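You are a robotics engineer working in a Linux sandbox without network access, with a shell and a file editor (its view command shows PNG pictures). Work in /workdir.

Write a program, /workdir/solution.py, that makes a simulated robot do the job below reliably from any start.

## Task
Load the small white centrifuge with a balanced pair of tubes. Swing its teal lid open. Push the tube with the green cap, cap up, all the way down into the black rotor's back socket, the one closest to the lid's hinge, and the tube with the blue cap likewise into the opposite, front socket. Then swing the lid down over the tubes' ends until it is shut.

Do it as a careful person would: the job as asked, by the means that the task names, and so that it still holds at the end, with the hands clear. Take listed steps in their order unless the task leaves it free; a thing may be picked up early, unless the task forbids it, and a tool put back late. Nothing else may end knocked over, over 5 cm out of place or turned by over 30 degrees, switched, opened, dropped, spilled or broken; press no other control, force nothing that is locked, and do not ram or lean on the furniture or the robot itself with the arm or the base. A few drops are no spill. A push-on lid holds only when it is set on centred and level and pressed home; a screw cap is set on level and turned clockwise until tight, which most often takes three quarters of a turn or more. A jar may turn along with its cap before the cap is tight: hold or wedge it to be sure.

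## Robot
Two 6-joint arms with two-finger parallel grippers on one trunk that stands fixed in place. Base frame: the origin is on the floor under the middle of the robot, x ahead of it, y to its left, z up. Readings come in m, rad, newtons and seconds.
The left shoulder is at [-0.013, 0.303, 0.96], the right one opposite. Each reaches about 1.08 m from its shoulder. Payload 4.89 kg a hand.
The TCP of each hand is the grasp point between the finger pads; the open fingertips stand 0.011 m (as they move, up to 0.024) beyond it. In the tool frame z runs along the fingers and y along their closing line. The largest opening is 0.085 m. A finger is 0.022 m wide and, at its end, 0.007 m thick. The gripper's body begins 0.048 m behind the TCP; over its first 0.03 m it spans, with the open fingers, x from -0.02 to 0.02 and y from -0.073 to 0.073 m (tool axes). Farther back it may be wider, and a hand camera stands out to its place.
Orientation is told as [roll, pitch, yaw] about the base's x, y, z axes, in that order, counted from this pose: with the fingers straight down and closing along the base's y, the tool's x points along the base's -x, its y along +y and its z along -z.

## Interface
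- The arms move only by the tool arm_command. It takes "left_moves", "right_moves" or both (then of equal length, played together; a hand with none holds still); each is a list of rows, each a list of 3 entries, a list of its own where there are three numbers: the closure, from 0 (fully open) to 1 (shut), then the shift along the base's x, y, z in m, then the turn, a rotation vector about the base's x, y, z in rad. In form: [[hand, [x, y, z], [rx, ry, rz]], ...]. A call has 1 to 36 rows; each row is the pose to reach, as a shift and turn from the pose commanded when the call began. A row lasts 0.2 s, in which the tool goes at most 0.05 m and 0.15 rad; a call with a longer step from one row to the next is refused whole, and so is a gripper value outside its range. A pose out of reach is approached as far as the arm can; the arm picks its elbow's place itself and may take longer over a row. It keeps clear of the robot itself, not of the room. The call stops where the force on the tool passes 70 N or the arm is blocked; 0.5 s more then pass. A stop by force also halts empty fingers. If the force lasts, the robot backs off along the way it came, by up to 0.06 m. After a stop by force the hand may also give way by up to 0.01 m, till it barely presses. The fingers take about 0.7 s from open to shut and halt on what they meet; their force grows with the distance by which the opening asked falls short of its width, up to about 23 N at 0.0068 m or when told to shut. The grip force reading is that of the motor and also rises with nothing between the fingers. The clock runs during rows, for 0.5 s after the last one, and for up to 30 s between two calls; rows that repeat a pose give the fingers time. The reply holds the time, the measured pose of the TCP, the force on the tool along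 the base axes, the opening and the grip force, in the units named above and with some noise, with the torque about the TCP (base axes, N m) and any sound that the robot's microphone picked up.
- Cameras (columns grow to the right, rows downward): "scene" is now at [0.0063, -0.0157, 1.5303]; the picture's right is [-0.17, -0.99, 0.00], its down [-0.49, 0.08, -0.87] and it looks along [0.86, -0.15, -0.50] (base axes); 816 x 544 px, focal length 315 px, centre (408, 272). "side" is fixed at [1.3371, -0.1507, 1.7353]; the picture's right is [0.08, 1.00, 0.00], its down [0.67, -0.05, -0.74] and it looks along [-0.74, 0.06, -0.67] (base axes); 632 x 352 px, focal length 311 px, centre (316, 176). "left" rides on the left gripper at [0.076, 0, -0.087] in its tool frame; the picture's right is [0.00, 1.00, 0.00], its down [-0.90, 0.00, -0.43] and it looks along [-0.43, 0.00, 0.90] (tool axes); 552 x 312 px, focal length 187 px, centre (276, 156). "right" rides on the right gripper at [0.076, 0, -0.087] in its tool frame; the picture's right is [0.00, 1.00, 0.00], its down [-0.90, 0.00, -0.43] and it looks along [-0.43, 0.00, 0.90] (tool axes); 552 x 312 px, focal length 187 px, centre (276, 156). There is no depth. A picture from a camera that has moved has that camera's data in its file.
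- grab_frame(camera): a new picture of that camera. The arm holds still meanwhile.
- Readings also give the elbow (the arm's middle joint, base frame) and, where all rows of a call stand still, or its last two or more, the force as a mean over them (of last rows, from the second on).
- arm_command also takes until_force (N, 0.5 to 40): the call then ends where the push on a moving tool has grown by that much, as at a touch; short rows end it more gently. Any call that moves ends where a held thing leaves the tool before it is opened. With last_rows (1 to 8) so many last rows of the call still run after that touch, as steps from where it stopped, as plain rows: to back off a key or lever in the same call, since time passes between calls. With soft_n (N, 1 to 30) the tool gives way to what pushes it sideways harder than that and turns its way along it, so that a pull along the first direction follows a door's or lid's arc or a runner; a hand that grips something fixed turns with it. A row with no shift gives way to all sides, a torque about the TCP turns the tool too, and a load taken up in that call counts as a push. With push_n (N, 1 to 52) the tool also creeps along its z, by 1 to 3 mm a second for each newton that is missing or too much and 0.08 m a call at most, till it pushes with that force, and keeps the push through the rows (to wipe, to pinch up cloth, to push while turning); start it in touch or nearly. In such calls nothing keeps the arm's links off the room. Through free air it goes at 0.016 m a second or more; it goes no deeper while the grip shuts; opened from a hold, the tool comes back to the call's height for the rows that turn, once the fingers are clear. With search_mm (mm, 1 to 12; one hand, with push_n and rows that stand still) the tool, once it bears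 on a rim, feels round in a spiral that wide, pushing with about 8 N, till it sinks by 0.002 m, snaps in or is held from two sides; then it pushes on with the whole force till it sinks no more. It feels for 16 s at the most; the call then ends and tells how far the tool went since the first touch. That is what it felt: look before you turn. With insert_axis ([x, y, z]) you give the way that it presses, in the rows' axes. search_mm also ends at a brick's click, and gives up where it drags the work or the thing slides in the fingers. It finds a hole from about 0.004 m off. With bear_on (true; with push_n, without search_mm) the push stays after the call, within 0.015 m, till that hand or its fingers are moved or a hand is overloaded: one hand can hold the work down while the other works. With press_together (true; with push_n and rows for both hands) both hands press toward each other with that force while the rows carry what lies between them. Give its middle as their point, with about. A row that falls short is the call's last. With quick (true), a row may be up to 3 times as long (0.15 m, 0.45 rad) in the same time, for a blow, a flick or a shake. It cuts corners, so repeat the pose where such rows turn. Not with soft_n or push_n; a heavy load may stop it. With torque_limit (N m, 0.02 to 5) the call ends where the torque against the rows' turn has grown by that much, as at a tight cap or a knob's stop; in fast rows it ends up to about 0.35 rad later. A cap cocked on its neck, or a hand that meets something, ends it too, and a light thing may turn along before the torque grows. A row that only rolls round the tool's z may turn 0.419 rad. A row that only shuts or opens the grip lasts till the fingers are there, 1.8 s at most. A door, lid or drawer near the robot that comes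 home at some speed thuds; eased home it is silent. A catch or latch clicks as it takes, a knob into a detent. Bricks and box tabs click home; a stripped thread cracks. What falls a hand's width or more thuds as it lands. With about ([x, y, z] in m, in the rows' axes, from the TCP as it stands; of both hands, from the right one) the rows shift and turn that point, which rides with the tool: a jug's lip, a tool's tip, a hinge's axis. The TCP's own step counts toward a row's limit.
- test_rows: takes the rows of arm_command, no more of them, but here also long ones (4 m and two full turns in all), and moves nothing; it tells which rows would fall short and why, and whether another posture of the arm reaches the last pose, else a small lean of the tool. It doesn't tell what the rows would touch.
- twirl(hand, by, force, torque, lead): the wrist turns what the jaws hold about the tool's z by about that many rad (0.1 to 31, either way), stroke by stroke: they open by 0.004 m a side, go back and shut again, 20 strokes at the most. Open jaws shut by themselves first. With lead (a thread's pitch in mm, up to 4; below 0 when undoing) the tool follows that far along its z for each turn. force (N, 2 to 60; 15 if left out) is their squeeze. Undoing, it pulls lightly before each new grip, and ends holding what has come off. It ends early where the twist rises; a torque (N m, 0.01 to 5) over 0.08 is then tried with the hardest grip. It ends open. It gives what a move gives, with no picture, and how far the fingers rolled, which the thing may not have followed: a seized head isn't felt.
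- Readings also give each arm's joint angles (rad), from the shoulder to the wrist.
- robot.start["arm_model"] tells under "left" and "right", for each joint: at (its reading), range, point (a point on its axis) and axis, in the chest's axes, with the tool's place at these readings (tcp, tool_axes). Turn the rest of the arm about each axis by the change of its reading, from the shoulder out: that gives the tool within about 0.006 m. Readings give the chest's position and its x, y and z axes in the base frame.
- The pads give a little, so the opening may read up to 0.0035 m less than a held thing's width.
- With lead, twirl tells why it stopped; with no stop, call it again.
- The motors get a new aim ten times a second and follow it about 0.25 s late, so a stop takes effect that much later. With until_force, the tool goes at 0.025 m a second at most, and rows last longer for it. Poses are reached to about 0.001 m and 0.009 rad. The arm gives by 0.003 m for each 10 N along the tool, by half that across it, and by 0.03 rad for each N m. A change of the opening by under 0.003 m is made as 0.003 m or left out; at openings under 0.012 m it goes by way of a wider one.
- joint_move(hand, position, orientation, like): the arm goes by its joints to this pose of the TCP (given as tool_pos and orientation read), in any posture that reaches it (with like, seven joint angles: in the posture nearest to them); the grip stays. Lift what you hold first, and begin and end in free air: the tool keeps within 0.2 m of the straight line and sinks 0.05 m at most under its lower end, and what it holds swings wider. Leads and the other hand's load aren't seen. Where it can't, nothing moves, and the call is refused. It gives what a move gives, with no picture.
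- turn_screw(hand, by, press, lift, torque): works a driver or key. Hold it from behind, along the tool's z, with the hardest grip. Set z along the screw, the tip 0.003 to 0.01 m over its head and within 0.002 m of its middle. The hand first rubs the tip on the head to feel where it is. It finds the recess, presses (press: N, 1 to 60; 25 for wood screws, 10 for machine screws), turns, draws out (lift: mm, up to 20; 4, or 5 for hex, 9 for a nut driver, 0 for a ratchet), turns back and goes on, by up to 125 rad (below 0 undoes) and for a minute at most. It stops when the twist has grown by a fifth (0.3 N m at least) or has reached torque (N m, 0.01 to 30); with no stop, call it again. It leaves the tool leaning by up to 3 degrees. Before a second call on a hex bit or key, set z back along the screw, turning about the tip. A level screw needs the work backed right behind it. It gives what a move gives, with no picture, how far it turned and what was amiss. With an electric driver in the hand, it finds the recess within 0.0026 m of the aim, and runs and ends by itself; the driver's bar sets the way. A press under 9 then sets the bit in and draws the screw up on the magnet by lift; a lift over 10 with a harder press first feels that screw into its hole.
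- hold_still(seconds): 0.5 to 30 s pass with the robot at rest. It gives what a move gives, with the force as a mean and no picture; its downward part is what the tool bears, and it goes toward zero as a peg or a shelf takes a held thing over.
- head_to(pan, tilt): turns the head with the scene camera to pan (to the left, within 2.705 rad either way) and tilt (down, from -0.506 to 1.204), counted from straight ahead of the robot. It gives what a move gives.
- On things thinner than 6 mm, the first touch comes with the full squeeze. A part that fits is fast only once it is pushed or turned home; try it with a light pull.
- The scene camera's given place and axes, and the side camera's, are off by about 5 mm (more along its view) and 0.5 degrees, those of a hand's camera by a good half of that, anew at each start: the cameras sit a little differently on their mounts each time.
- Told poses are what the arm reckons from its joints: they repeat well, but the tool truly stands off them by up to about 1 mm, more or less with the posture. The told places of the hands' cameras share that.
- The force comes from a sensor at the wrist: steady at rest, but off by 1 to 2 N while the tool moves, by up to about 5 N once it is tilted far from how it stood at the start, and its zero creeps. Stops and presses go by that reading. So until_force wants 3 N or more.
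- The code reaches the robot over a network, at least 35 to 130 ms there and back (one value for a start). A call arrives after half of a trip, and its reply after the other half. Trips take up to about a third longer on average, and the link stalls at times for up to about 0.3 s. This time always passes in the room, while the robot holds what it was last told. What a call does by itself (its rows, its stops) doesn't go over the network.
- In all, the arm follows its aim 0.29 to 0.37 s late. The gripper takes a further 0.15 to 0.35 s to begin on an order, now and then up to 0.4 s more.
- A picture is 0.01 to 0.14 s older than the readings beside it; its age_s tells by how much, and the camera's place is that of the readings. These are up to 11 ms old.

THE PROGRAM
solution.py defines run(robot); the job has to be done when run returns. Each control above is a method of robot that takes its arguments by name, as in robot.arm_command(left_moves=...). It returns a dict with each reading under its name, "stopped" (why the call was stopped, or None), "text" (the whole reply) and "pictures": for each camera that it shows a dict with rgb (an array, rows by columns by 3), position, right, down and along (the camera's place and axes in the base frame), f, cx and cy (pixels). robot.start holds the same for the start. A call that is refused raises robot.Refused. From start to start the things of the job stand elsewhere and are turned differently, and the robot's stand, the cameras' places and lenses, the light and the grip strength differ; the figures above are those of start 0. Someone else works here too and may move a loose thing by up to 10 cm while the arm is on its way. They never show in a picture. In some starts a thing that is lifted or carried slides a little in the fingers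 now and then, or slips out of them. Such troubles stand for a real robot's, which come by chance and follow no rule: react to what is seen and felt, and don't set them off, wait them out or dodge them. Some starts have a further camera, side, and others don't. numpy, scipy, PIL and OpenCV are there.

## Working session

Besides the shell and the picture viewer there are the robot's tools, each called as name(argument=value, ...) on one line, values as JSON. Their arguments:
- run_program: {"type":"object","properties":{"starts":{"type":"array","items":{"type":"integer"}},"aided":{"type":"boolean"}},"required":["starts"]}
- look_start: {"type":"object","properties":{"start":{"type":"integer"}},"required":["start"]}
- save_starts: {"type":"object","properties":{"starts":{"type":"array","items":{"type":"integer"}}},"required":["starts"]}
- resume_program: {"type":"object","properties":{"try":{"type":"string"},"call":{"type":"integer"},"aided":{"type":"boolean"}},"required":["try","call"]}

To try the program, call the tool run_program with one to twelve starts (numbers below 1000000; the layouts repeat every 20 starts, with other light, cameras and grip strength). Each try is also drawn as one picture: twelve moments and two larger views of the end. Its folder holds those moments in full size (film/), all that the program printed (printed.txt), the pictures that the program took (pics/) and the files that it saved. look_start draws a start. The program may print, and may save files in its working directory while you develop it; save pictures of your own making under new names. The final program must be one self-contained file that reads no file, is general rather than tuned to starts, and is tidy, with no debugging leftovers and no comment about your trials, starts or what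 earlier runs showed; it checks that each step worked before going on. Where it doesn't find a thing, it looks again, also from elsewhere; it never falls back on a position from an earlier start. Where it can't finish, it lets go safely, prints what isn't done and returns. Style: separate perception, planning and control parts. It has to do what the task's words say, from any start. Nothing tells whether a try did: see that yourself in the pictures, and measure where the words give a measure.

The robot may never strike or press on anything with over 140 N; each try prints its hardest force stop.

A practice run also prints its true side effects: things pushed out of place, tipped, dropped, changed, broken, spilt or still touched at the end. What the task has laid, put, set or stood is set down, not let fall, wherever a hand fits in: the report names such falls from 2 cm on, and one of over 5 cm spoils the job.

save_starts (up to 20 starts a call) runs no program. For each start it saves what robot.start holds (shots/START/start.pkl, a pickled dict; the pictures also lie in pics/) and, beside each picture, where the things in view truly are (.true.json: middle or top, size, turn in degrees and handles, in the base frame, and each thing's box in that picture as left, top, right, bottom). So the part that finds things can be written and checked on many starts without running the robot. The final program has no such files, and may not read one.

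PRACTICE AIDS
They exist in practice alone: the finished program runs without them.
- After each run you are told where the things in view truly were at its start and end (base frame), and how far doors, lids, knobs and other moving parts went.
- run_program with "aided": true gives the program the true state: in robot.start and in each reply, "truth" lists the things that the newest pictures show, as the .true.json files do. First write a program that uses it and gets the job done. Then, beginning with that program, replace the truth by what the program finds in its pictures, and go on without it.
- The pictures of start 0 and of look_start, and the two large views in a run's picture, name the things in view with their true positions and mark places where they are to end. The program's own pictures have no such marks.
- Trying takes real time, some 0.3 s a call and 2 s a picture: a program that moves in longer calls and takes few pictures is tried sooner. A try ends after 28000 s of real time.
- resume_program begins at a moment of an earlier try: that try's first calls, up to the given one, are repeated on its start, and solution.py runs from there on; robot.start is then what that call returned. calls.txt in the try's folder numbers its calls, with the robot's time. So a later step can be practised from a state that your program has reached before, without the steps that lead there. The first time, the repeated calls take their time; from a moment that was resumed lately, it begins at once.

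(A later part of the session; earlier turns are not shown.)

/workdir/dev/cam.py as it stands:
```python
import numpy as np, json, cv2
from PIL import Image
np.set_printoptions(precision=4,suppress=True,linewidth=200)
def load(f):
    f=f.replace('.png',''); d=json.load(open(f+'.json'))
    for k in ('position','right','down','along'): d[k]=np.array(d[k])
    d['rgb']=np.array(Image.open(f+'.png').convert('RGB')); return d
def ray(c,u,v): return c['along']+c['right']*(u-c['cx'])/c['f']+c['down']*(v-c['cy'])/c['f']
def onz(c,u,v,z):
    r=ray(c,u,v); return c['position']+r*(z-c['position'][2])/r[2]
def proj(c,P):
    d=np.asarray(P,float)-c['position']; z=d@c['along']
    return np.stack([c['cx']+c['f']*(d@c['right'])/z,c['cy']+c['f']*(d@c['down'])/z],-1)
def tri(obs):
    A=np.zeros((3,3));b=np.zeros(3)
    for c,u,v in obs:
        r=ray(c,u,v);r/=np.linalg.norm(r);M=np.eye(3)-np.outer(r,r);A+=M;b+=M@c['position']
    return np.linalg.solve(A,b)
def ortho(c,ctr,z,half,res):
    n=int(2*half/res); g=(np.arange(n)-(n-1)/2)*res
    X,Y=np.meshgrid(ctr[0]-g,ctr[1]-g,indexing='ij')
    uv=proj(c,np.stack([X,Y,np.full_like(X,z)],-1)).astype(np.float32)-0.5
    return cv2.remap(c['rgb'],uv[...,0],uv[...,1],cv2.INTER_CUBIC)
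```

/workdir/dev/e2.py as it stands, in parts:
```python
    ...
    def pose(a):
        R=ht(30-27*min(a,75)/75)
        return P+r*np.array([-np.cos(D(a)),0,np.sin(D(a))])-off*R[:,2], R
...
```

View /tmp/a.png

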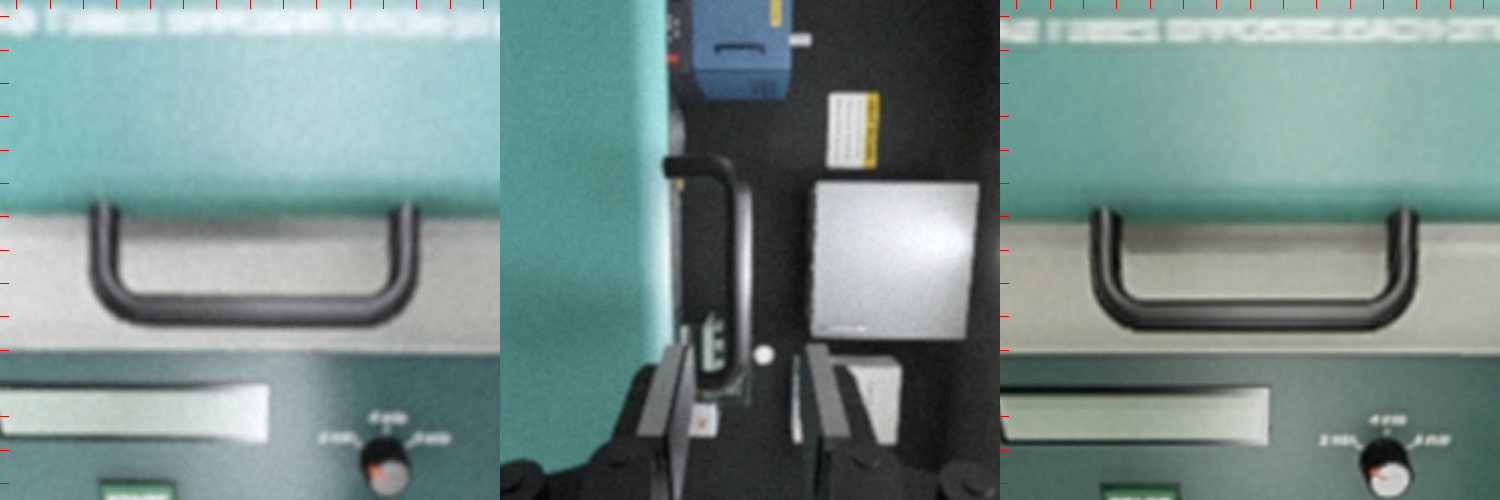

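View /tmp/b.png

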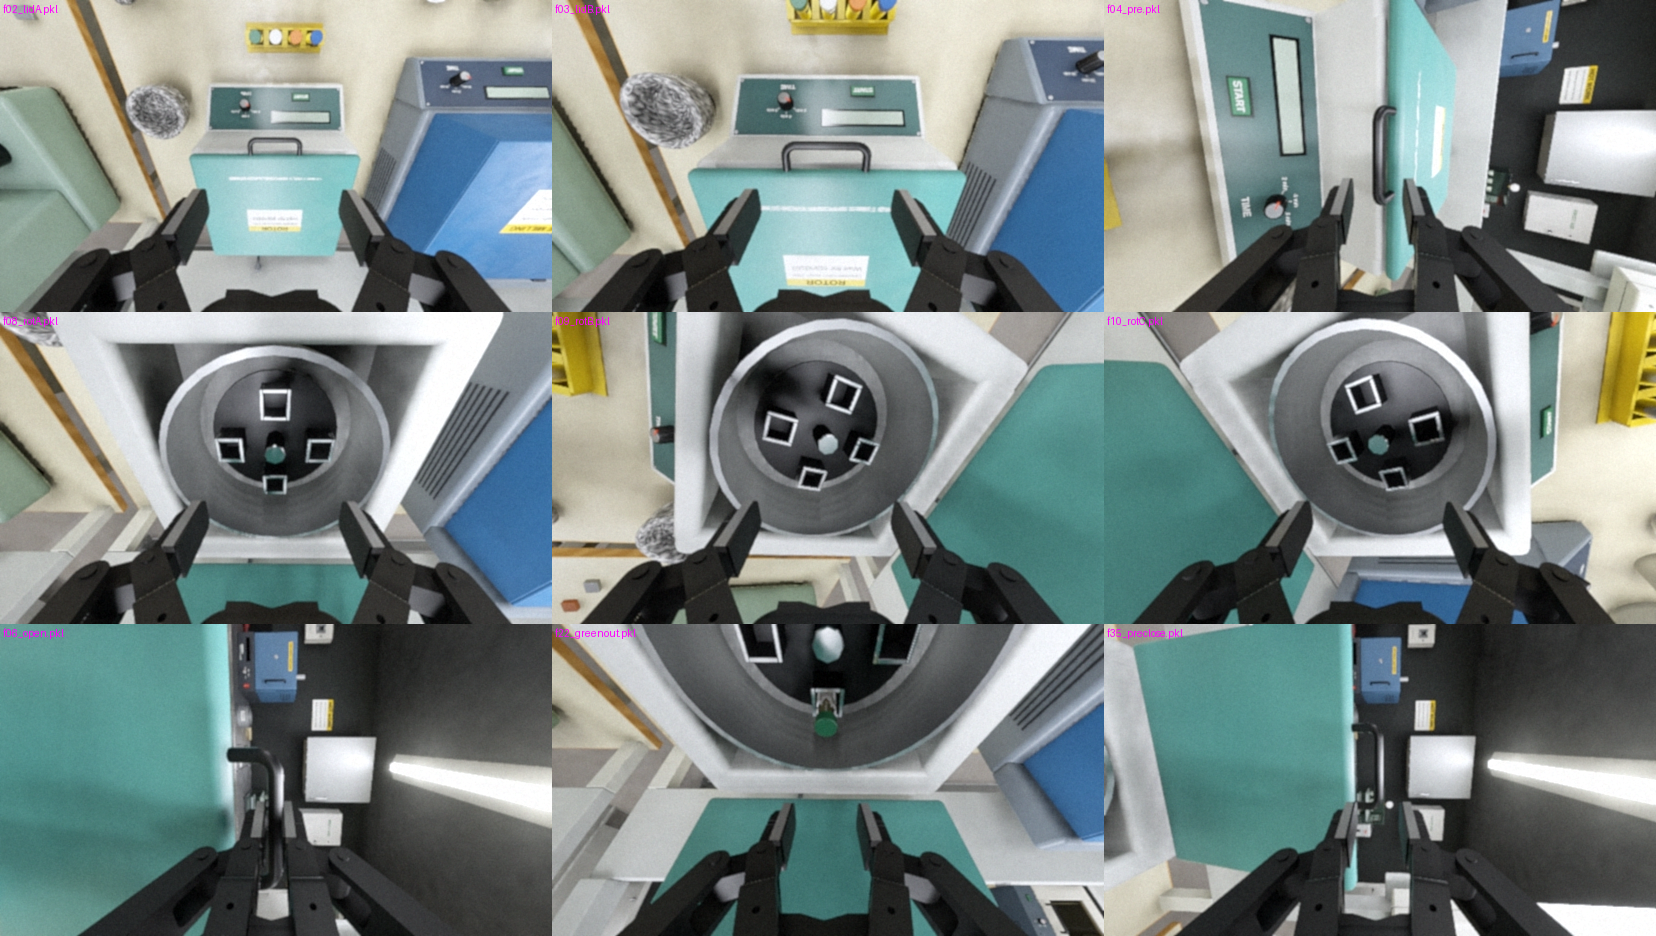

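```bash
cd /workdir/dev; cat > t4.py <<'EOF'
from cam import *
import pickle,glob
def hsv(c,P,r=1):
    uv=proj(c,np.array(P,float)); u,v=int(uv[0]),int(uv[1])
    if not(2<u<c['rgb'].shape[1]-2 and 2<v<c['rgb'].shape[0]-2): return [np.nan]*3
    m=np.median(c['rgb'][v-r:v+r+1,u-r:u+r+1].reshape(-1,3),0).astype(np.float32)/255
    return cv2.cvtColor(m[None,None],cv2.COLOR_RGB2HSV)[0,0]
S={}
for i in range(20):
    st=pickle.load(open(f'../shots/{i}/start.pkl','rb')); T=json.load(open(f'../shots/{i}/pics/000_scene.true.json'))['things']
    P=np.array(T[0]['pivot'])
    for cam in ('scene','right'):
        c=st['pictures'][cam]
        for n,p in (('lid',P+[-0.22,0.0,0.012]),('lid2',P+[-0.06,0.08,0.012]),('panel',P+[-0.37,-0.02,-0.15]),('mill',P+[-0.3,0.35,0.08]),('bench',P+[-0.5,-0.25,-0.217]),('house',P+[-0.313,0.1,-0.06])):
            S.setdefault(cam+' '+n,[]).append(hsv(c,p,2))
for f in glob.glob('../runs/004_*/f*A.pkl'):
    r=pickle.load(open(f,'rb')); c=list(r['pictures'].values())[0]
    TT=sorted([t for t in r['truth'] if 'tube' in t['name']],key=lambda t:t['centre'][1])
    k=0 if 'green' in f else -1
    S.setdefault('cap'+str(k),[]).append(hsv(c,np.array(TT[k]['centre'])+[0,0,0.043],3))
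    S.setdefault('capside'+str(k),[]).append(hsv(c,np.array(TT[k]['centre'])+[0,-0.011 if k==0 else 0.011,0.036],1))
    S.setdefault('rack',[]).append(hsv(c,np.array(TT[k]['centre'])+[0,-0.022 if k==0 else 0.022,-0.005],2))
    if '12/' in f and k==-1: print('key',hsv(c,[0.66,-0.028,0.801]))
for k,v in S.items():
    v=np.array(v); print(k.ljust(12),np.nanmin(v,0).round(2),np.nanmedian(v,0).round(2),np.nanmax(v,0).round(2))
EOF
python3 t4.py
```

```text
key [144.6154   0.3305   0.4627]
scene lid    [143.64   0.12   0.64] [172.72   0.17   0.83] [182.5    0.24   0.99]
scene lid2   [150.77   0.19   0.62] [172.04   0.23   0.8 ] [180.     0.3    0.97]
scene panel  [132.63   0.15   0.37] [170.09   0.2    0.51] [180.     0.26   0.66]
scene mill   [202.67   0.46   0.53] [206.67   0.54   0.72] [209.44   0.61   0.88]
scene bench  [42.44  0.11  0.66] [49.83  0.13  0.82] [57.6   0.24  0.99]
scene house  [40.    0.02  0.6 ] [60.    0.05  0.77] [130.     0.14   0.92]
right lid    [155.62   0.17   0.64] [171.95   0.22   0.78] [185.36   0.28   0.95]
right lid2   [161.74   0.25   0.6 ] [172.68   0.3    0.75] [182.69   0.35   0.9 ]
right panel  [135.79   0.14   0.39] [167.79   0.24   0.48] [183.64   0.31   0.67]
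right mill   [40.    0.02  0.14] [206.83   0.54   0.63] [240.     0.61   0.85]
right bench  [40.59  0.07  0.69] [48.    0.11  0.81] [60.    0.19  1.  ]
right house  [42.35  0.01  0.18] [70.95  0.05  0.73] [188.57   0.22   0.92]
cap0         [134.4    0.4    0.36] [146.89   0.48   0.43] [155.79   0.52   0.54]
capside0     [72.5   0.34  0.29] [111.17   0.38   0.37] [153.33   0.46   0.55]
rack         [48.78  0.58  0.65] [52.13  0.74  0.8 ] [54.68  0.82  0.99]
cap-1        [212.26   0.49   0.58] [213.2    0.6    0.69] [215.14   0.65   0.83]
capside-1    [60.    0.07  0.4 ] [213.82   0.47   0.45] [218.08   0.59   0.59]
```

```bash
cd /workdir/dev; cat > p0_head.py <<'EOF'
"""Load the centrifuge: open the lid, seat the green and the blue tube in the rotor, shut the lid.

Perception  fits models of the lid, the rotor and the tubes to pictures.
Planning    turns what was seen into tool poses that the arm can reach.
Control     moves the arm, checks each step and repairs what went wrong.

Lengths are in m, angles in rad and forces in N, all in the robot's base frame.
"""
from dataclasses import dataclass
from itertools import product

import cv2
import numpy as np
from scipy.linalg import block_diag
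from scipy.spatial.transform import Rotation

# Sizes of the things. The centrifuge's frame has its origin in the middle of the hinge,
# x toward the back and z up.
LID_FRONT, LID_BACK = -0.312, -0.002
LID_HALF_WIDTH, LID_HALF_THICKNESS, LID_ROUNDING = 0.148, 0.011, 0.008
HANDLE_REACH, HANDLE_HALF_LENGTH, HANDLE_RADIUS = 0.343, 0.045, 0.0045
HOUSING_TOP, BENCH_TOP = -0.012, -0.217
ROTOR_CENTRE = np.array([-0.165, 0.0, -0.067])
SOCKET_ORBIT, SOCKET_DEPTH = 0.062, 0.040
RIM_HALF_SIDE, RIM_HALF_WIDTH = 0.0155, 0.0022
TUBE_LENGTH, TUBE_RADIUS = 0.085, 0.010
CAP_HEIGHT, CAP_RADIUS = 0.014, 0.011
CAP_TO_FOOT = TUBE_LENGTH - CAP_HEIGHT / 2
JAW_SPAN = 0.085

X, Y, Z = np.eye(3)
deg = np.radians


class Unfinished(Exception):
    """The job cannot be carried on."""


def turn(axis, angle=1.0):
    return Rotation.from_rotvec(np.asarray(axis, float) * angle).as_matrix()


def turn_between(start, end):
    return Rotation.from_matrix(end @ start.T).as_rotvec()


def unit(vector):
    return vector / np.linalg.norm(vector, axis=-1, keepdims=True)


def wrap(angle, period=2 * np.pi):
    return (angle + period / 2) % period - period / 2


def heading(yaw):
    return np.array([np.cos(yaw), np.sin(yaw), 0.0])


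def place(points, pose):
    """Points of a model in the base frame; a pose is [x, y, z, yaw, pitch]."""
    return np.asarray(points) @ (turn(Z, pose[3]) @ turn(Y, pose[4])).T + pose[:3]


EOF
cat > p1_perc.py <<'EOF'
# ======================================================================================
# Perception
# ======================================================================================

def tealness(r, g, b):
    return (np.minimum(g, b + 0.06 * g) - r - 1.5 * np.maximum(b - g, 0)) / (g + 30)


def greenness(r, g, b):
    return np.minimum(g - r, 2 * (g - b)) / (g + 30)


def blueness(r, g, b):
    return (b - np.maximum(r, g)) / (b + 30)


def yellowness(r, g, b):
    return (np.minimum(r, g) - b - 2 * np.maximum(r - g - 0.15 * r, 0)) / (r + 30)


def brightness(r, g, b):
    return (r + g + b) / 765


def darkness(r, g, b):
    return -brightness(r, g, b)


CAP_SHADES = {"green": greenness, "blue": blueness}


class Mount:
    """How a hand camera sits off its told place: a shift and a turn in its own axes."""

    def __init__(self):
        self.error = np.zeros(6)
        self.certainty = np.diag(1 / np.array([0.003, 0.003, 0.004, 0.006, 0.006, 0.006]) ** 2)


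class View:
    """A picture with its camera. A hand camera has a mount, and fingers in its way."""

    def __init__(self, picture, mount=None, jaw_gap=None):
        self.rgb = np.asarray(picture["rgb"], np.float32)
        self.told_position = np.asarray(picture["position"], float)
        self.told_axes = np.array([picture[key] for key in ("right", "down", "along")], float)
        self.focal = picture["f"]
        self.centre = np.array([picture["cx"], picture["cy"]]) - 0.5
        self.mount = mount or Mount()
        self.jaw_gap = jaw_gap
        self.shades = {}

    def camera(self, error=None):
        error = self.mount.error if error is None else error
        return self.told_position + error[:3] @ self.told_axes, turn(error[3:]) @ self.told_axes

    def depth(self, points):
        position, axes = self.camera()
        return (points - position) @ axes[2]

    def project(self, points, error=None):
        position, axes = self.camera(error)
        local = (points - position) @ axes.T
        return self.centre + self.focal * local[..., :2] / np.maximum(local[..., 2:], 1e-3)

    def rays(self, pixels):
        flat = (np.asarray(pixels, float) - self.centre) / self.focal
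        return flat @ self.camera()[1][:2] + self.camera()[1][2]

    def on_level(self, pixels, height):
        position, rays = self.camera()[0], self.rays(pixels)
        return position + rays * (height - position[2]) / np.minimum(rays[..., 2:], -1e-3)

    def shows(self, pixels):
        """Which pixels lie in the picture and clear of the fingers."""
        size = np.array(self.rgb.shape[1::-1])
        inside = np.all((pixels > 3) & (pixels < size - 4), axis=-1)
        if self.jaw_gap is None:
            return inside
        across, down = np.moveaxis((pixels - self.centre) / self.focal, -1, 0)
        between = (np.abs(across) < 4 * self.jaw_gap - 0.04) & (down < 0.6)
        return inside & ((down < 0.05) | between)

    def shade(self, rule):
        if rule not in self.shades:
            smooth = cv2.GaussianBlur(self.rgb, (0, 0), 0.8)
            self.shades[rule] = rule(*np.moveaxis(smooth, -1, 0)).astype(np.float32)
        return self.shades[rule]

    def sample(self, rule, pixels):
        grid = np.asarray(pixels, np.float32).reshape(len(pixels), -1, 2)
        values = cv2.remap(self.shade(rule), grid, None, cv2.INTER_LINEAR,
                           borderMode=cv2.BORDER_REPLICATE)
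        return values.reshape(np.shape(pixels)[:-1])

    def patches(self, rule, level):
        """Outlines of the patches where a shade is above a level."""
        mask = (self.shade(rule) > level).astype(np.uint8)
        mask = cv2.morphologyEx(mask, cv2.MORPH_OPEN, np.ones((3, 3), np.uint8))
        outlines = cv2.findContours(mask, cv2.RETR_EXTERNAL, cv2.CHAIN_APPROX_NONE)[0]
        return [outline[:, 0].astype(np.float32) for outline in outlines if len(outline) > 10]


@dataclass
class Body:
    """A convex body whose shade drops at its outline."""
    points: np.ndarray
    rule: callable
    spacing: float
    noise: float

    def marks(self, view, pose):
        """Model points on the outline, and the outward direction at each in the picture."""
        ahead = self.points[view.depth(place(self.points, pose)) > 0.03]
        if len(ahead) < 8:
            return np.zeros((0, 3)), np.zeros((0, 2))
        pixels = view.project(place(ahead, pose))
        hull = cv2.convexHull(pixels.astype(np.float32), returnPoints=False)[:, 0]
        hull = np.append(hull, hull[0])
        sides = np.diff(pixels[hull], axis=0)
        along = np.append(0, np.cumsum(np.linalg.norm(sides, axis=1)))
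        steps = np.linspace(0, along[-1], int(np.clip(along[-1] / self.spacing, 16, 600)), False)
        points = np.column_stack([np.interp(steps, along, ahead[hull, i]) for i in range(3)])
        sides = unit(sides[np.searchsorted(along, steps, "right") - 1])
        return points, np.column_stack([sides[:, 1], -sides[:, 0]])

    def response(self, view, pixels, normals, depths):
        return view.sample(self.rule, pixels - normals) - view.sample(self.rule, pixels + normals)


@dataclass
class Bars:
    """Thin straight bars whose shade drops at both their sides."""
    ends: np.ndarray
    half_width: float
    rule: callable
    noise: float

    def marks(self, view, pose):
        """Model points along the bars, and the direction across at each in the picture."""
        points, ways = [], []
        for start, end in self.ends:
            count = int(np.linalg.norm(end - start) / 0.004) + 1
            points.append(np.linspace(start, end, count))
            ways.append(np.tile(0.001 * unit(end - start), (count, 1)))
        points, ways = np.vstack(points), np.vstack(ways)
        sides = view.project(place(points + ways, pose)) - view.project(place(points, pose))
        sides = unit(sides + 1e-9)
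        return points, np.column_stack([sides[:, 1], -sides[:, 0]])

    def response(self, view, pixels, normals, depths):
        half = (self.half_width * view.focal / depths)[:, None, None]
        drops = [view.sample(self.rule, pixels + side * (half - 1) * normals)
                 - view.sample(self.rule, pixels + side * (half + 1) * normals) for side in (-1, 1)]
        return np.sqrt(np.maximum(drops[0], 0) * np.maximum(drops[1], 0))


def lid_model():
    reach = [np.linspace(LID_FRONT + LID_ROUNDING, LID_BACK - LID_ROUNDING, 5),
             np.linspace(-1, 1, 5) * (LID_HALF_WIDTH - LID_ROUNDING),
             np.array([-1, 1]) * (LID_HALF_THICKNESS - LID_ROUNDING)]
    ball = unit(np.array([way for way in product((-1, 0, 1), repeat=3) if any(way)], float))
    points = (np.array(list(product(*reach)))[:, None] + LID_ROUNDING * ball).reshape(-1, 3)
    return Body(points, tealness, spacing=6, noise=6.0)


def handle_model():
    bar, half = -HANDLE_REACH, HANDLE_HALF_LENGTH
    ends = [[[bar, 0.013 - half, 0], [bar, half - 0.013, 0]]]
    ends += [[[bar + 0.012, side * half, 0], [bar + 0.024, side * half, 0]] for side in (-1, 1)]
    return Bars(np.array(ends), HANDLE_RADIUS, darkness, noise=1.2)


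def rotor_model():
    quarters = [turn(Z, k * np.pi / 2) for k in range(4)]
    side = np.array([[1, -0.7, 0], [1, 0.7, 0]]) * RIM_HALF_SIDE
    ends = [(side @ edge.T + SOCKET_ORBIT * X) @ socket.T for socket, edge in product(quarters, quarters)]
    return Bars(np.array(ends), RIM_HALF_WIDTH, brightness, noise=2.0)


def cap_model(colour):
    ring = CAP_RADIUS * np.array([heading(a) for a in np.linspace(0, 2 * np.pi, 32, False)])
    points = np.vstack([ring + side * CAP_HEIGHT / 2 * Z for side in (-1, 1)])
    return Body(points, CAP_SHADES[colour], spacing=2, noise=2.0)


LID, HANDLE, ROTOR = lid_model(), handle_model(), rotor_model()
CAPS = {colour: cap_model(colour) for colour in CAP_SHADES}


def trace(part, view, pose, reach):
    """Seek a part's edges within so many pixels of where a pose puts them."""
    points, normals = part.marks(view, pose)
    depths = view.depth(place(points, pose))
    pixels = view.project(place(points, pose))
    keep = view.shows(pixels) & (depths > 0.03)
    points, normals, depths, pixels = points[keep], normals[keep], depths[keep], pixels[keep]
    if not len(points):
        return points, normals, pixels, np.zeros(0, bool)
    offsets = np.arange(-reach, reach + 0.01, 0.25)
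    lines = pixels[:, None] + offsets[:, None] * normals[:, None]
    strength = part.response(view, lines, normals[:, None], depths)
    best = np.argmax(strength * (1 - 0.3 * (offsets / reach) ** 2), axis=1)
    found = lines[np.arange(len(best)), best]
    return points, normals, found, (strength.max(axis=1) > 0.02) & view.shows(found)


@dataclass
class Fit:
    pose: np.ndarray
    support: list
    mount_error: np.ndarray
    mount_certainty: np.ndarray

    def calibrate(self, mount):
        mount.error, mount.certainty = self.mount_error, self.mount_certainty


def fit(parts, views, guess, spread, reaches):
    """Fit a model's pose and the camera's mount to views of one camera, coarse to fine.

    The support tells for each part what share of its edges was found where the fit has them.
    """
    mount = views[0].mount
    prior = np.r_[guess, mount.error]
    certainty = block_diag(np.diag(1 / np.maximum(spread, 1e-6) ** 2), mount.certainty)
    state = prior.copy()
    for reach in reaches:
        mount.error = state[5:].copy()
        traces = [(view, *trace(part, view, state[:5], reach)) for part, view in product(parts, views)]
        owners = np.repeat(np.arange(len(traces)) // len(views), [len(t[1]) for t in traces])
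        seen = np.concatenate([t[4] for t in traces])
        trust = seen / np.array([part.noise for part in parts])[owners] ** 2

        def misses(at):
            return np.concatenate([((view.project(place(points, at[:5]), at[5:]) - found) * normals).sum(1)
                                   for view, points, normals, found, _ in traces])

        for _ in range(4):
            miss = misses(state)
            slopes = np.column_stack([(misses(state + step) - miss) / 1e-5 for step in 1e-5 * np.eye(11)])
            weights = trust / (1 + (miss / max(0.8, reach / 4)) ** 2)
            normal = slopes.T @ (weights[:, None] * slopes) + certainty
            state -= np.linalg.solve(normal, slopes.T @ (weights * miss) + certainty @ (state - prior))
    mount.error = prior[5:]
    hits = seen & (np.abs(misses(state)) < 1.5)
    support = [hits[owners == i].sum() / max(np.sum(owners == i), 12) for i in range(len(parts))]
    return Fit(state[:5], support, state[5:], np.linalg.inv(np.linalg.inv(normal)[5:, 5:]))


def spot_lid(view):
    """Rough pose of the shut lid: the teal patch that is a level oblong of the lid's shape."""
    eye = view.camera()[0]
    length, width = LID_BACK - LID_FRONT, 2 * LID_HALF_WIDTH
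    best = None
    for level in (0.05, 0.08, 0.11, 0.15):
        for outline in view.patches(tealness, level):
            if cv2.contourArea(outline) < 900 or view.rays(outline)[:, 2].max() > -0.1:
                continue
            flat = (view.on_level(outline, eye[2] - 1) - eye)[:, :2].astype(np.float32)
            middle, sides, angle = cv2.minAreaRect(flat)
            drop = np.sqrt(1.08 * length * width / np.prod(sides))
            if max(sides) > 1.4 * min(sides) or cv2.contourArea(flat) < 0.75 * np.prod(sides):
                continue
            yaw = wrap(deg(angle), np.pi / 2)
            hinge = eye + drop * np.array([*middle, -1]) - heading(yaw) * (LID_FRONT + LID_BACK) / 2
            if np.linalg.norm(hinge - eye) > 1.8:
                continue
            found = fit([LID], [view], np.r_[hinge, yaw, 0], np.array([0.1, 0.1, 0.1, 0.3, 0]), (8, 5, 3))
            if found.support[0] > (best.support[0] if best else 0.6):
                best = found
    return best.pose if best else None
EOF
cat > t5.py <<'EOF'
exec(open('p0_head.py').read()+open('p1_perc.py').read())
import pickle,json,time
np.set_printoptions(precision=4,suppress=True,linewidth=200)
for i in range(20):
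    st=pickle.load(open(f'../shots/{i}/start.pkl','rb')); T=json.load(open(f'../shots/{i}/pics/000_scene.true.json'))['things']
    t=time.time(); v=View(st['pictures']['scene']); p=spot_lid(v)
    if p is None: print(i,None); continue
    f=fit([LID],[v],p,np.array([.1,.1,.1,.3,0]),(3,))
    print(i,(1000*(p[:3]-T[0]['pivot'])).round(0),np.degrees(p[3]).round(1),np.round(f.support,2),round(time.time()-t,2))
EOF
python3 t5.py
```

```text
0 [-53.  -0.  32.] -0.6 [0.72] 0.05
1 [-52.   2.  40.] 0.6 [0.69] 0.03
2 [  7. -10.  -9.] 0.6 [0.83] 0.02
3 [-55.   9.  34.] 0.5 [0.72] 0.03
4 [-16.  -8.  -4.] 0.3 [0.81] 0.03
5 [-49.  13.  50.] 0.0 [0.67] 0.03
6 [-51.   8.  38.] -0.4 [0.7] 0.03
7 [-3. -9.  6.] -0.6 [0.8] 0.03
8 [-53.   7.  35.] -0.4 [0.7] 0.03
9 [-53.  13.  42.] -0.3 [0.69] 0.03
10 [-52.  10.  39.] 0.2 [0.69] 0.02
11 [-43.   9.  40.] -0.4 [0.7] 0.03
12 [-45.  11.  34.] -0.0 [0.7] 0.03
13 [  5.  -9. -12.] 0.0 [0.81] 0.02
14 [-48.  23.  37.] -0.0 [0.71] 0.03
15 [-55.  11.  44.] 0.1 [0.71] 0.02
16 [3. 7. 1.] -0.1 [0.81] 0.03
17 [-46.   3.  35.] 0.5 [0.7] 0.03
18 [-54.   6.  41.] -0.1 [0.71] 0.03
19 [-54.  -1.  38.] -0.3 [0.7] 0.03
```

```bash
cd /workdir/dev; cat > t6.py <<'EOF'
exec(open('p0_head.py').read()+open('p1_perc.py').read())
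import pickle,json,time
np.set_printoptions(precision=4,suppress=True,linewidth=200)
def L(f): 
    r=pickle.load(open(f,'rb')); return list(r['pictures'].values())[0]
def sides(v,pose,reach=8):
    pts,n,found,seen=trace(LID,v,pose,reach)
    px=v.project(place(pts,pose)); d=((found-px)*n).sum(1)*v.depth(place(pts,pose))/v.focal*1000
    out=[]
    for m in ((pts[:,0]<LID_FRONT+0.008)&(abs(pts[:,1])<0.12),(pts[:,0]>LID_BACK-0.008)&(abs(pts[:,1])<0.12),(pts[:,1]>0.13)&(abs(pts[:,0]+.16)<0.13),(pts[:,1]<-0.13)&(abs(pts[:,0]+.16)<0.13)):
        out.append(np.median(d[m&seen]) if (m&seen).any() else np.nan)
    return np.array(out)
for cam in ('scene','right','left','side'):
  A=[]
  for i in range(20):
    st=pickle.load(open(f'../shots/{i}/start.pkl','rb')); T=json.load(open(f'../shots/{i}/pics/000_scene.true.json'))['things']
    v=View(st['pictures'][cam],jaw_gap=0.085 if cam in('right','left') else None); pose=np.r_[T[0]['pivot'],0,0]
    A.append(sides(v,pose,10))
  print(cam,'front back left right',np.nanmedian(A,0).round(1),np.nanstd(A,0).round(1))
for run,P in (('003_start0',[1.095,-0.15,0.957]),('003_start17',[1.045,0.15,0.957])):
    for f,a in (('f02_lidA',0),('f03_lidB',0),('f04_pre',0),('f35_preclose',80.3),('f22_greenout',80.3)):
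        v=View(L(f'../runs/{run}/{f}.pkl'),jaw_gap=0.085 if 'lid' in f else 0.03)
        print(run,f,sides(v,np.r_[P,0,deg(a)],12).round(1))
EOF
python3 t6.py 2>/dev/null
```

```text
scene front back left right [ 0.6 -3.6 14.9 10.5] [4.8 5.6 5.  4.7]
right front back left right [-1.3  1.  11.7 12.5] [3.1 2.9 2.2 2.7]
left front back left right [-2.2  0.5 13.8 15.4] [3.9 5.5 3.3 0. ]
side front back left right [-0.3 -3.7  8.  11.7] [3.5 3.7 3.2 3.1]
003_start0 f02_lidA [-1.4 -2.   nan  nan]
003_start0 f03_lidB [-1.3  nan  nan  nan]
003_start0 f04_pre [0.8 nan 3.9 nan]
003_start0 f35_preclose [ 0.3 -2.2 11.5  nan]
003_start0 f22_greenout [ nan -5.1  nan  nan]
003_start17 f02_lidA [ 0.5 -5.3  nan  nan]
003_start17 f03_lidB [ 0. nan nan nan]
003_start17 f04_pre [-3.4  nan  nan  7.2]
003_start17 f35_preclose [ 5.4 -9.4  nan  9. ]
003_start17 f22_greenout [ nan -3.8  nan  nan]
```

```bash
cd /workdir/dev; sed -i 's/^LID_FRONT, LID_BACK = .*/LID_FRONT, LID_BACK = -0.312, -0.005/; s/LID_ROUNDING = 0.148/LID_ROUNDING = 0.160/' p0_head.py; python3 t5.py | awk '{printf "%s | ", $0} NR%2==0{print ""}'; cat > t7.py <<'EOF'
exec(open('p0_head.py').read()+open('p1_perc.py').read())
import pickle,json,time
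np.set_printoptions(precision=4,suppress=True,linewidth=200)
def L(f): 
    r=pickle.load(open(f,'rb')); return list(r['pictures'].values())[0]
for run,P in (('003_start0',[1.095,-0.15,0.957]),('003_start17',[1.045,0.15,0.957])):
    m=Mount(); P=np.array(P)
    V=lambda f,g=0.085: View(L(f'../runs/{run}/{f}.pkl'),m,g)
    vs=[V('f02_lidA'),V('f03_lidB'),V('f04_pre',0.034)]
    g=np.r_[P+[0.01,-0.01,0.01],0.01,0]
    f=fit([LID],vs,g,np.array([.1,.1,.1,.3,0]),(20,12,6))
    f=fit([LID,HANDLE],vs,f.pose,np.array([.1,.1,.1,.3,0]),(6,4,3))
    print('lid',(1000*(f.pose[:3]-P)).round(1),np.degrees(f.pose[3]).round(2),np.round(f.support,2),1000*f.mount_error, 1000*np.sqrt(np.diag(np.linalg.inv(f.mount_certainty))))
    vs=[V('f08_rotA'),V('f09_rotB'),V('f10_rotC')]
    r=fit([ROTOR],vs,np.r_[P+ROTOR_CENTRE,0,0],np.array([.1,.1,.1,.3,0]),(5,3,2))
    print('rotor',(1000*(r.pose[:3]-P-ROTOR_CENTRE)).round(1),np.degrees(r.pose[3]).round(2),np.round(r.support,2),1000*r.mount_error, 1000*np.sqrt(np.diag(np.linalg.inv(r.mount_certainty))))
    f.calibrate(m)
    r=fit([ROTOR],vs,np.r_[P+ROTOR_CENTRE,0,0],np.array([.1,.1,.1,.3,0]),(5,3,2))
    print('rotor',(1000*(r.pose[:3]-P-ROTOR_CENTRE)).round(1),np.degrees(r.pose[3]).round(2),np.round(r.support,2),1000*r.mount_error, 1000*np.sqrt(np.diag(np.linalg.inv(r.mount_certainty))))
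    r.calibrate(m)
    for v in vs:
        pts,n,found,seen=trace(ROTOR,v,r.pose,2)
        loc=v.on_level(found,r.pose[2])-r.pose[:3]
    vs=[V('f11_greenA'),V('f12_greenB',0.035)]
    c=np.array([0.594,-0.19,0.823] if run=='003_start0' else [0.47,0.03,0.823])
    r=fit([CAPS['green']],vs,np.r_[c,0,0],np.array([.1,.1,.1,0,0]),(5,3,2))
    print('cap',(1000*(r.pose[:3]-c)).round(1),r.support)
EOF
python3 t7.py
```

```text
0 [ -0. -10.  -7.] -0.7 [1.] 0.04 | 1 [ 0. -0.  0.] 0.5 [0.98] 0.03 | 
2 [ 3.  2. -6.] 0.1 [0.98] 0.03 | 3 [-6.  4. -5.] 0.6 [0.98] 0.03 | 
4 [ -8.  -3. -10.] -0.4 [1.] 0.03 | 5 [ 0.  4. 14.] 0.1 [1.] 0.03 | 
6 [ 0. -0. -2.] -0.4 [1.] 0.03 | 7 [-2.  2.  5.] -0.5 [1.] 0.03 | 
8 [-5. -5. -4.] -0.3 [1.] 0.03 | 9 [-3.  1.  4.] -0.5 [1.] 0.03 | 
10 [-1.  3. -0.] 0.3 [1.] 0.02 | 11 [4. 2. 5.] -0.3 [0.98] 0.03 | 
12 [ 0.  4. -2.] -0.2 [1.] 0.03 | 13 [ 1.  5. -8.] -0.2 [1.] 0.03 | 
14 [ 1. 14. -0.] -0.1 [1.] 0.03 | 15 [-6.  3.  6.] 0.0 [1.] 0.02 | 
16 [10. -4. -4.] -0.2 [1.] 0.03 | 17 [ 6. 12. -5.] 0.6 [1.] 0.03 | 
18 [-2.  3.  1.] 0.0 [0.99] 0.03 | 19 [-8. -9.  3.] -0.5 [1.] 0.03 | 
lid [ 2.1 -1.  -3.2] -0.39 [0.7  0.93] [ 2.3598 -1.0631  2.5765  1.6303  0.329   1.0606] [1.5232 1.2932 3.3003 3.4238 4.2035 5.4189]
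rotor [-0.3  0.  -1.3] -0.37 [0.98] [ 0.7929 -1.007   0.0744 -0.9502 -0.4596  0.1829] [1.317  1.7169 3.0645 5.0189 5.0428 5.784 ]
rotor [-0.1  0.1 -1.7] -0.17 [0.98] [ 1.7623 -1.3863  1.1737  0.1468  1.3468  4.662 ] [1.0092 0.8639 1.0612 3.1327 3.9525 5.07  ]
cap [ 0.6  0.6 -0.9] [np.float64(1.0)]
lid [-2.   6.1 -0.7] 0.38 [0.92 0.92] [ 4.7143 -2.5244 -1.1955  2.5253 -2.5268  0.7897] [1.5733 1.2942 3.3195 3.458  4.3181 5.2654]
rotor [ 0.4  0.3 -1.7] -0.08 [0.99] [ 1.7703  0.1522 -0.8237  0.8692 -1.7524 -0.4457] [1.3149 1.7034 2.9558 4.9868 5.0236 5.7879]
rotor [ 0.8  0.8 -4.7] 0.21 [0.99] [ 3.1999 -2.5973  0.1807  5.7058 -0.1378  6.4573] [1.0498 0.8846 1.1394 3.198  4.0584 4.9899]
cap [ 0.9  1.6 -3.5] [np.float64(1.0)]
```

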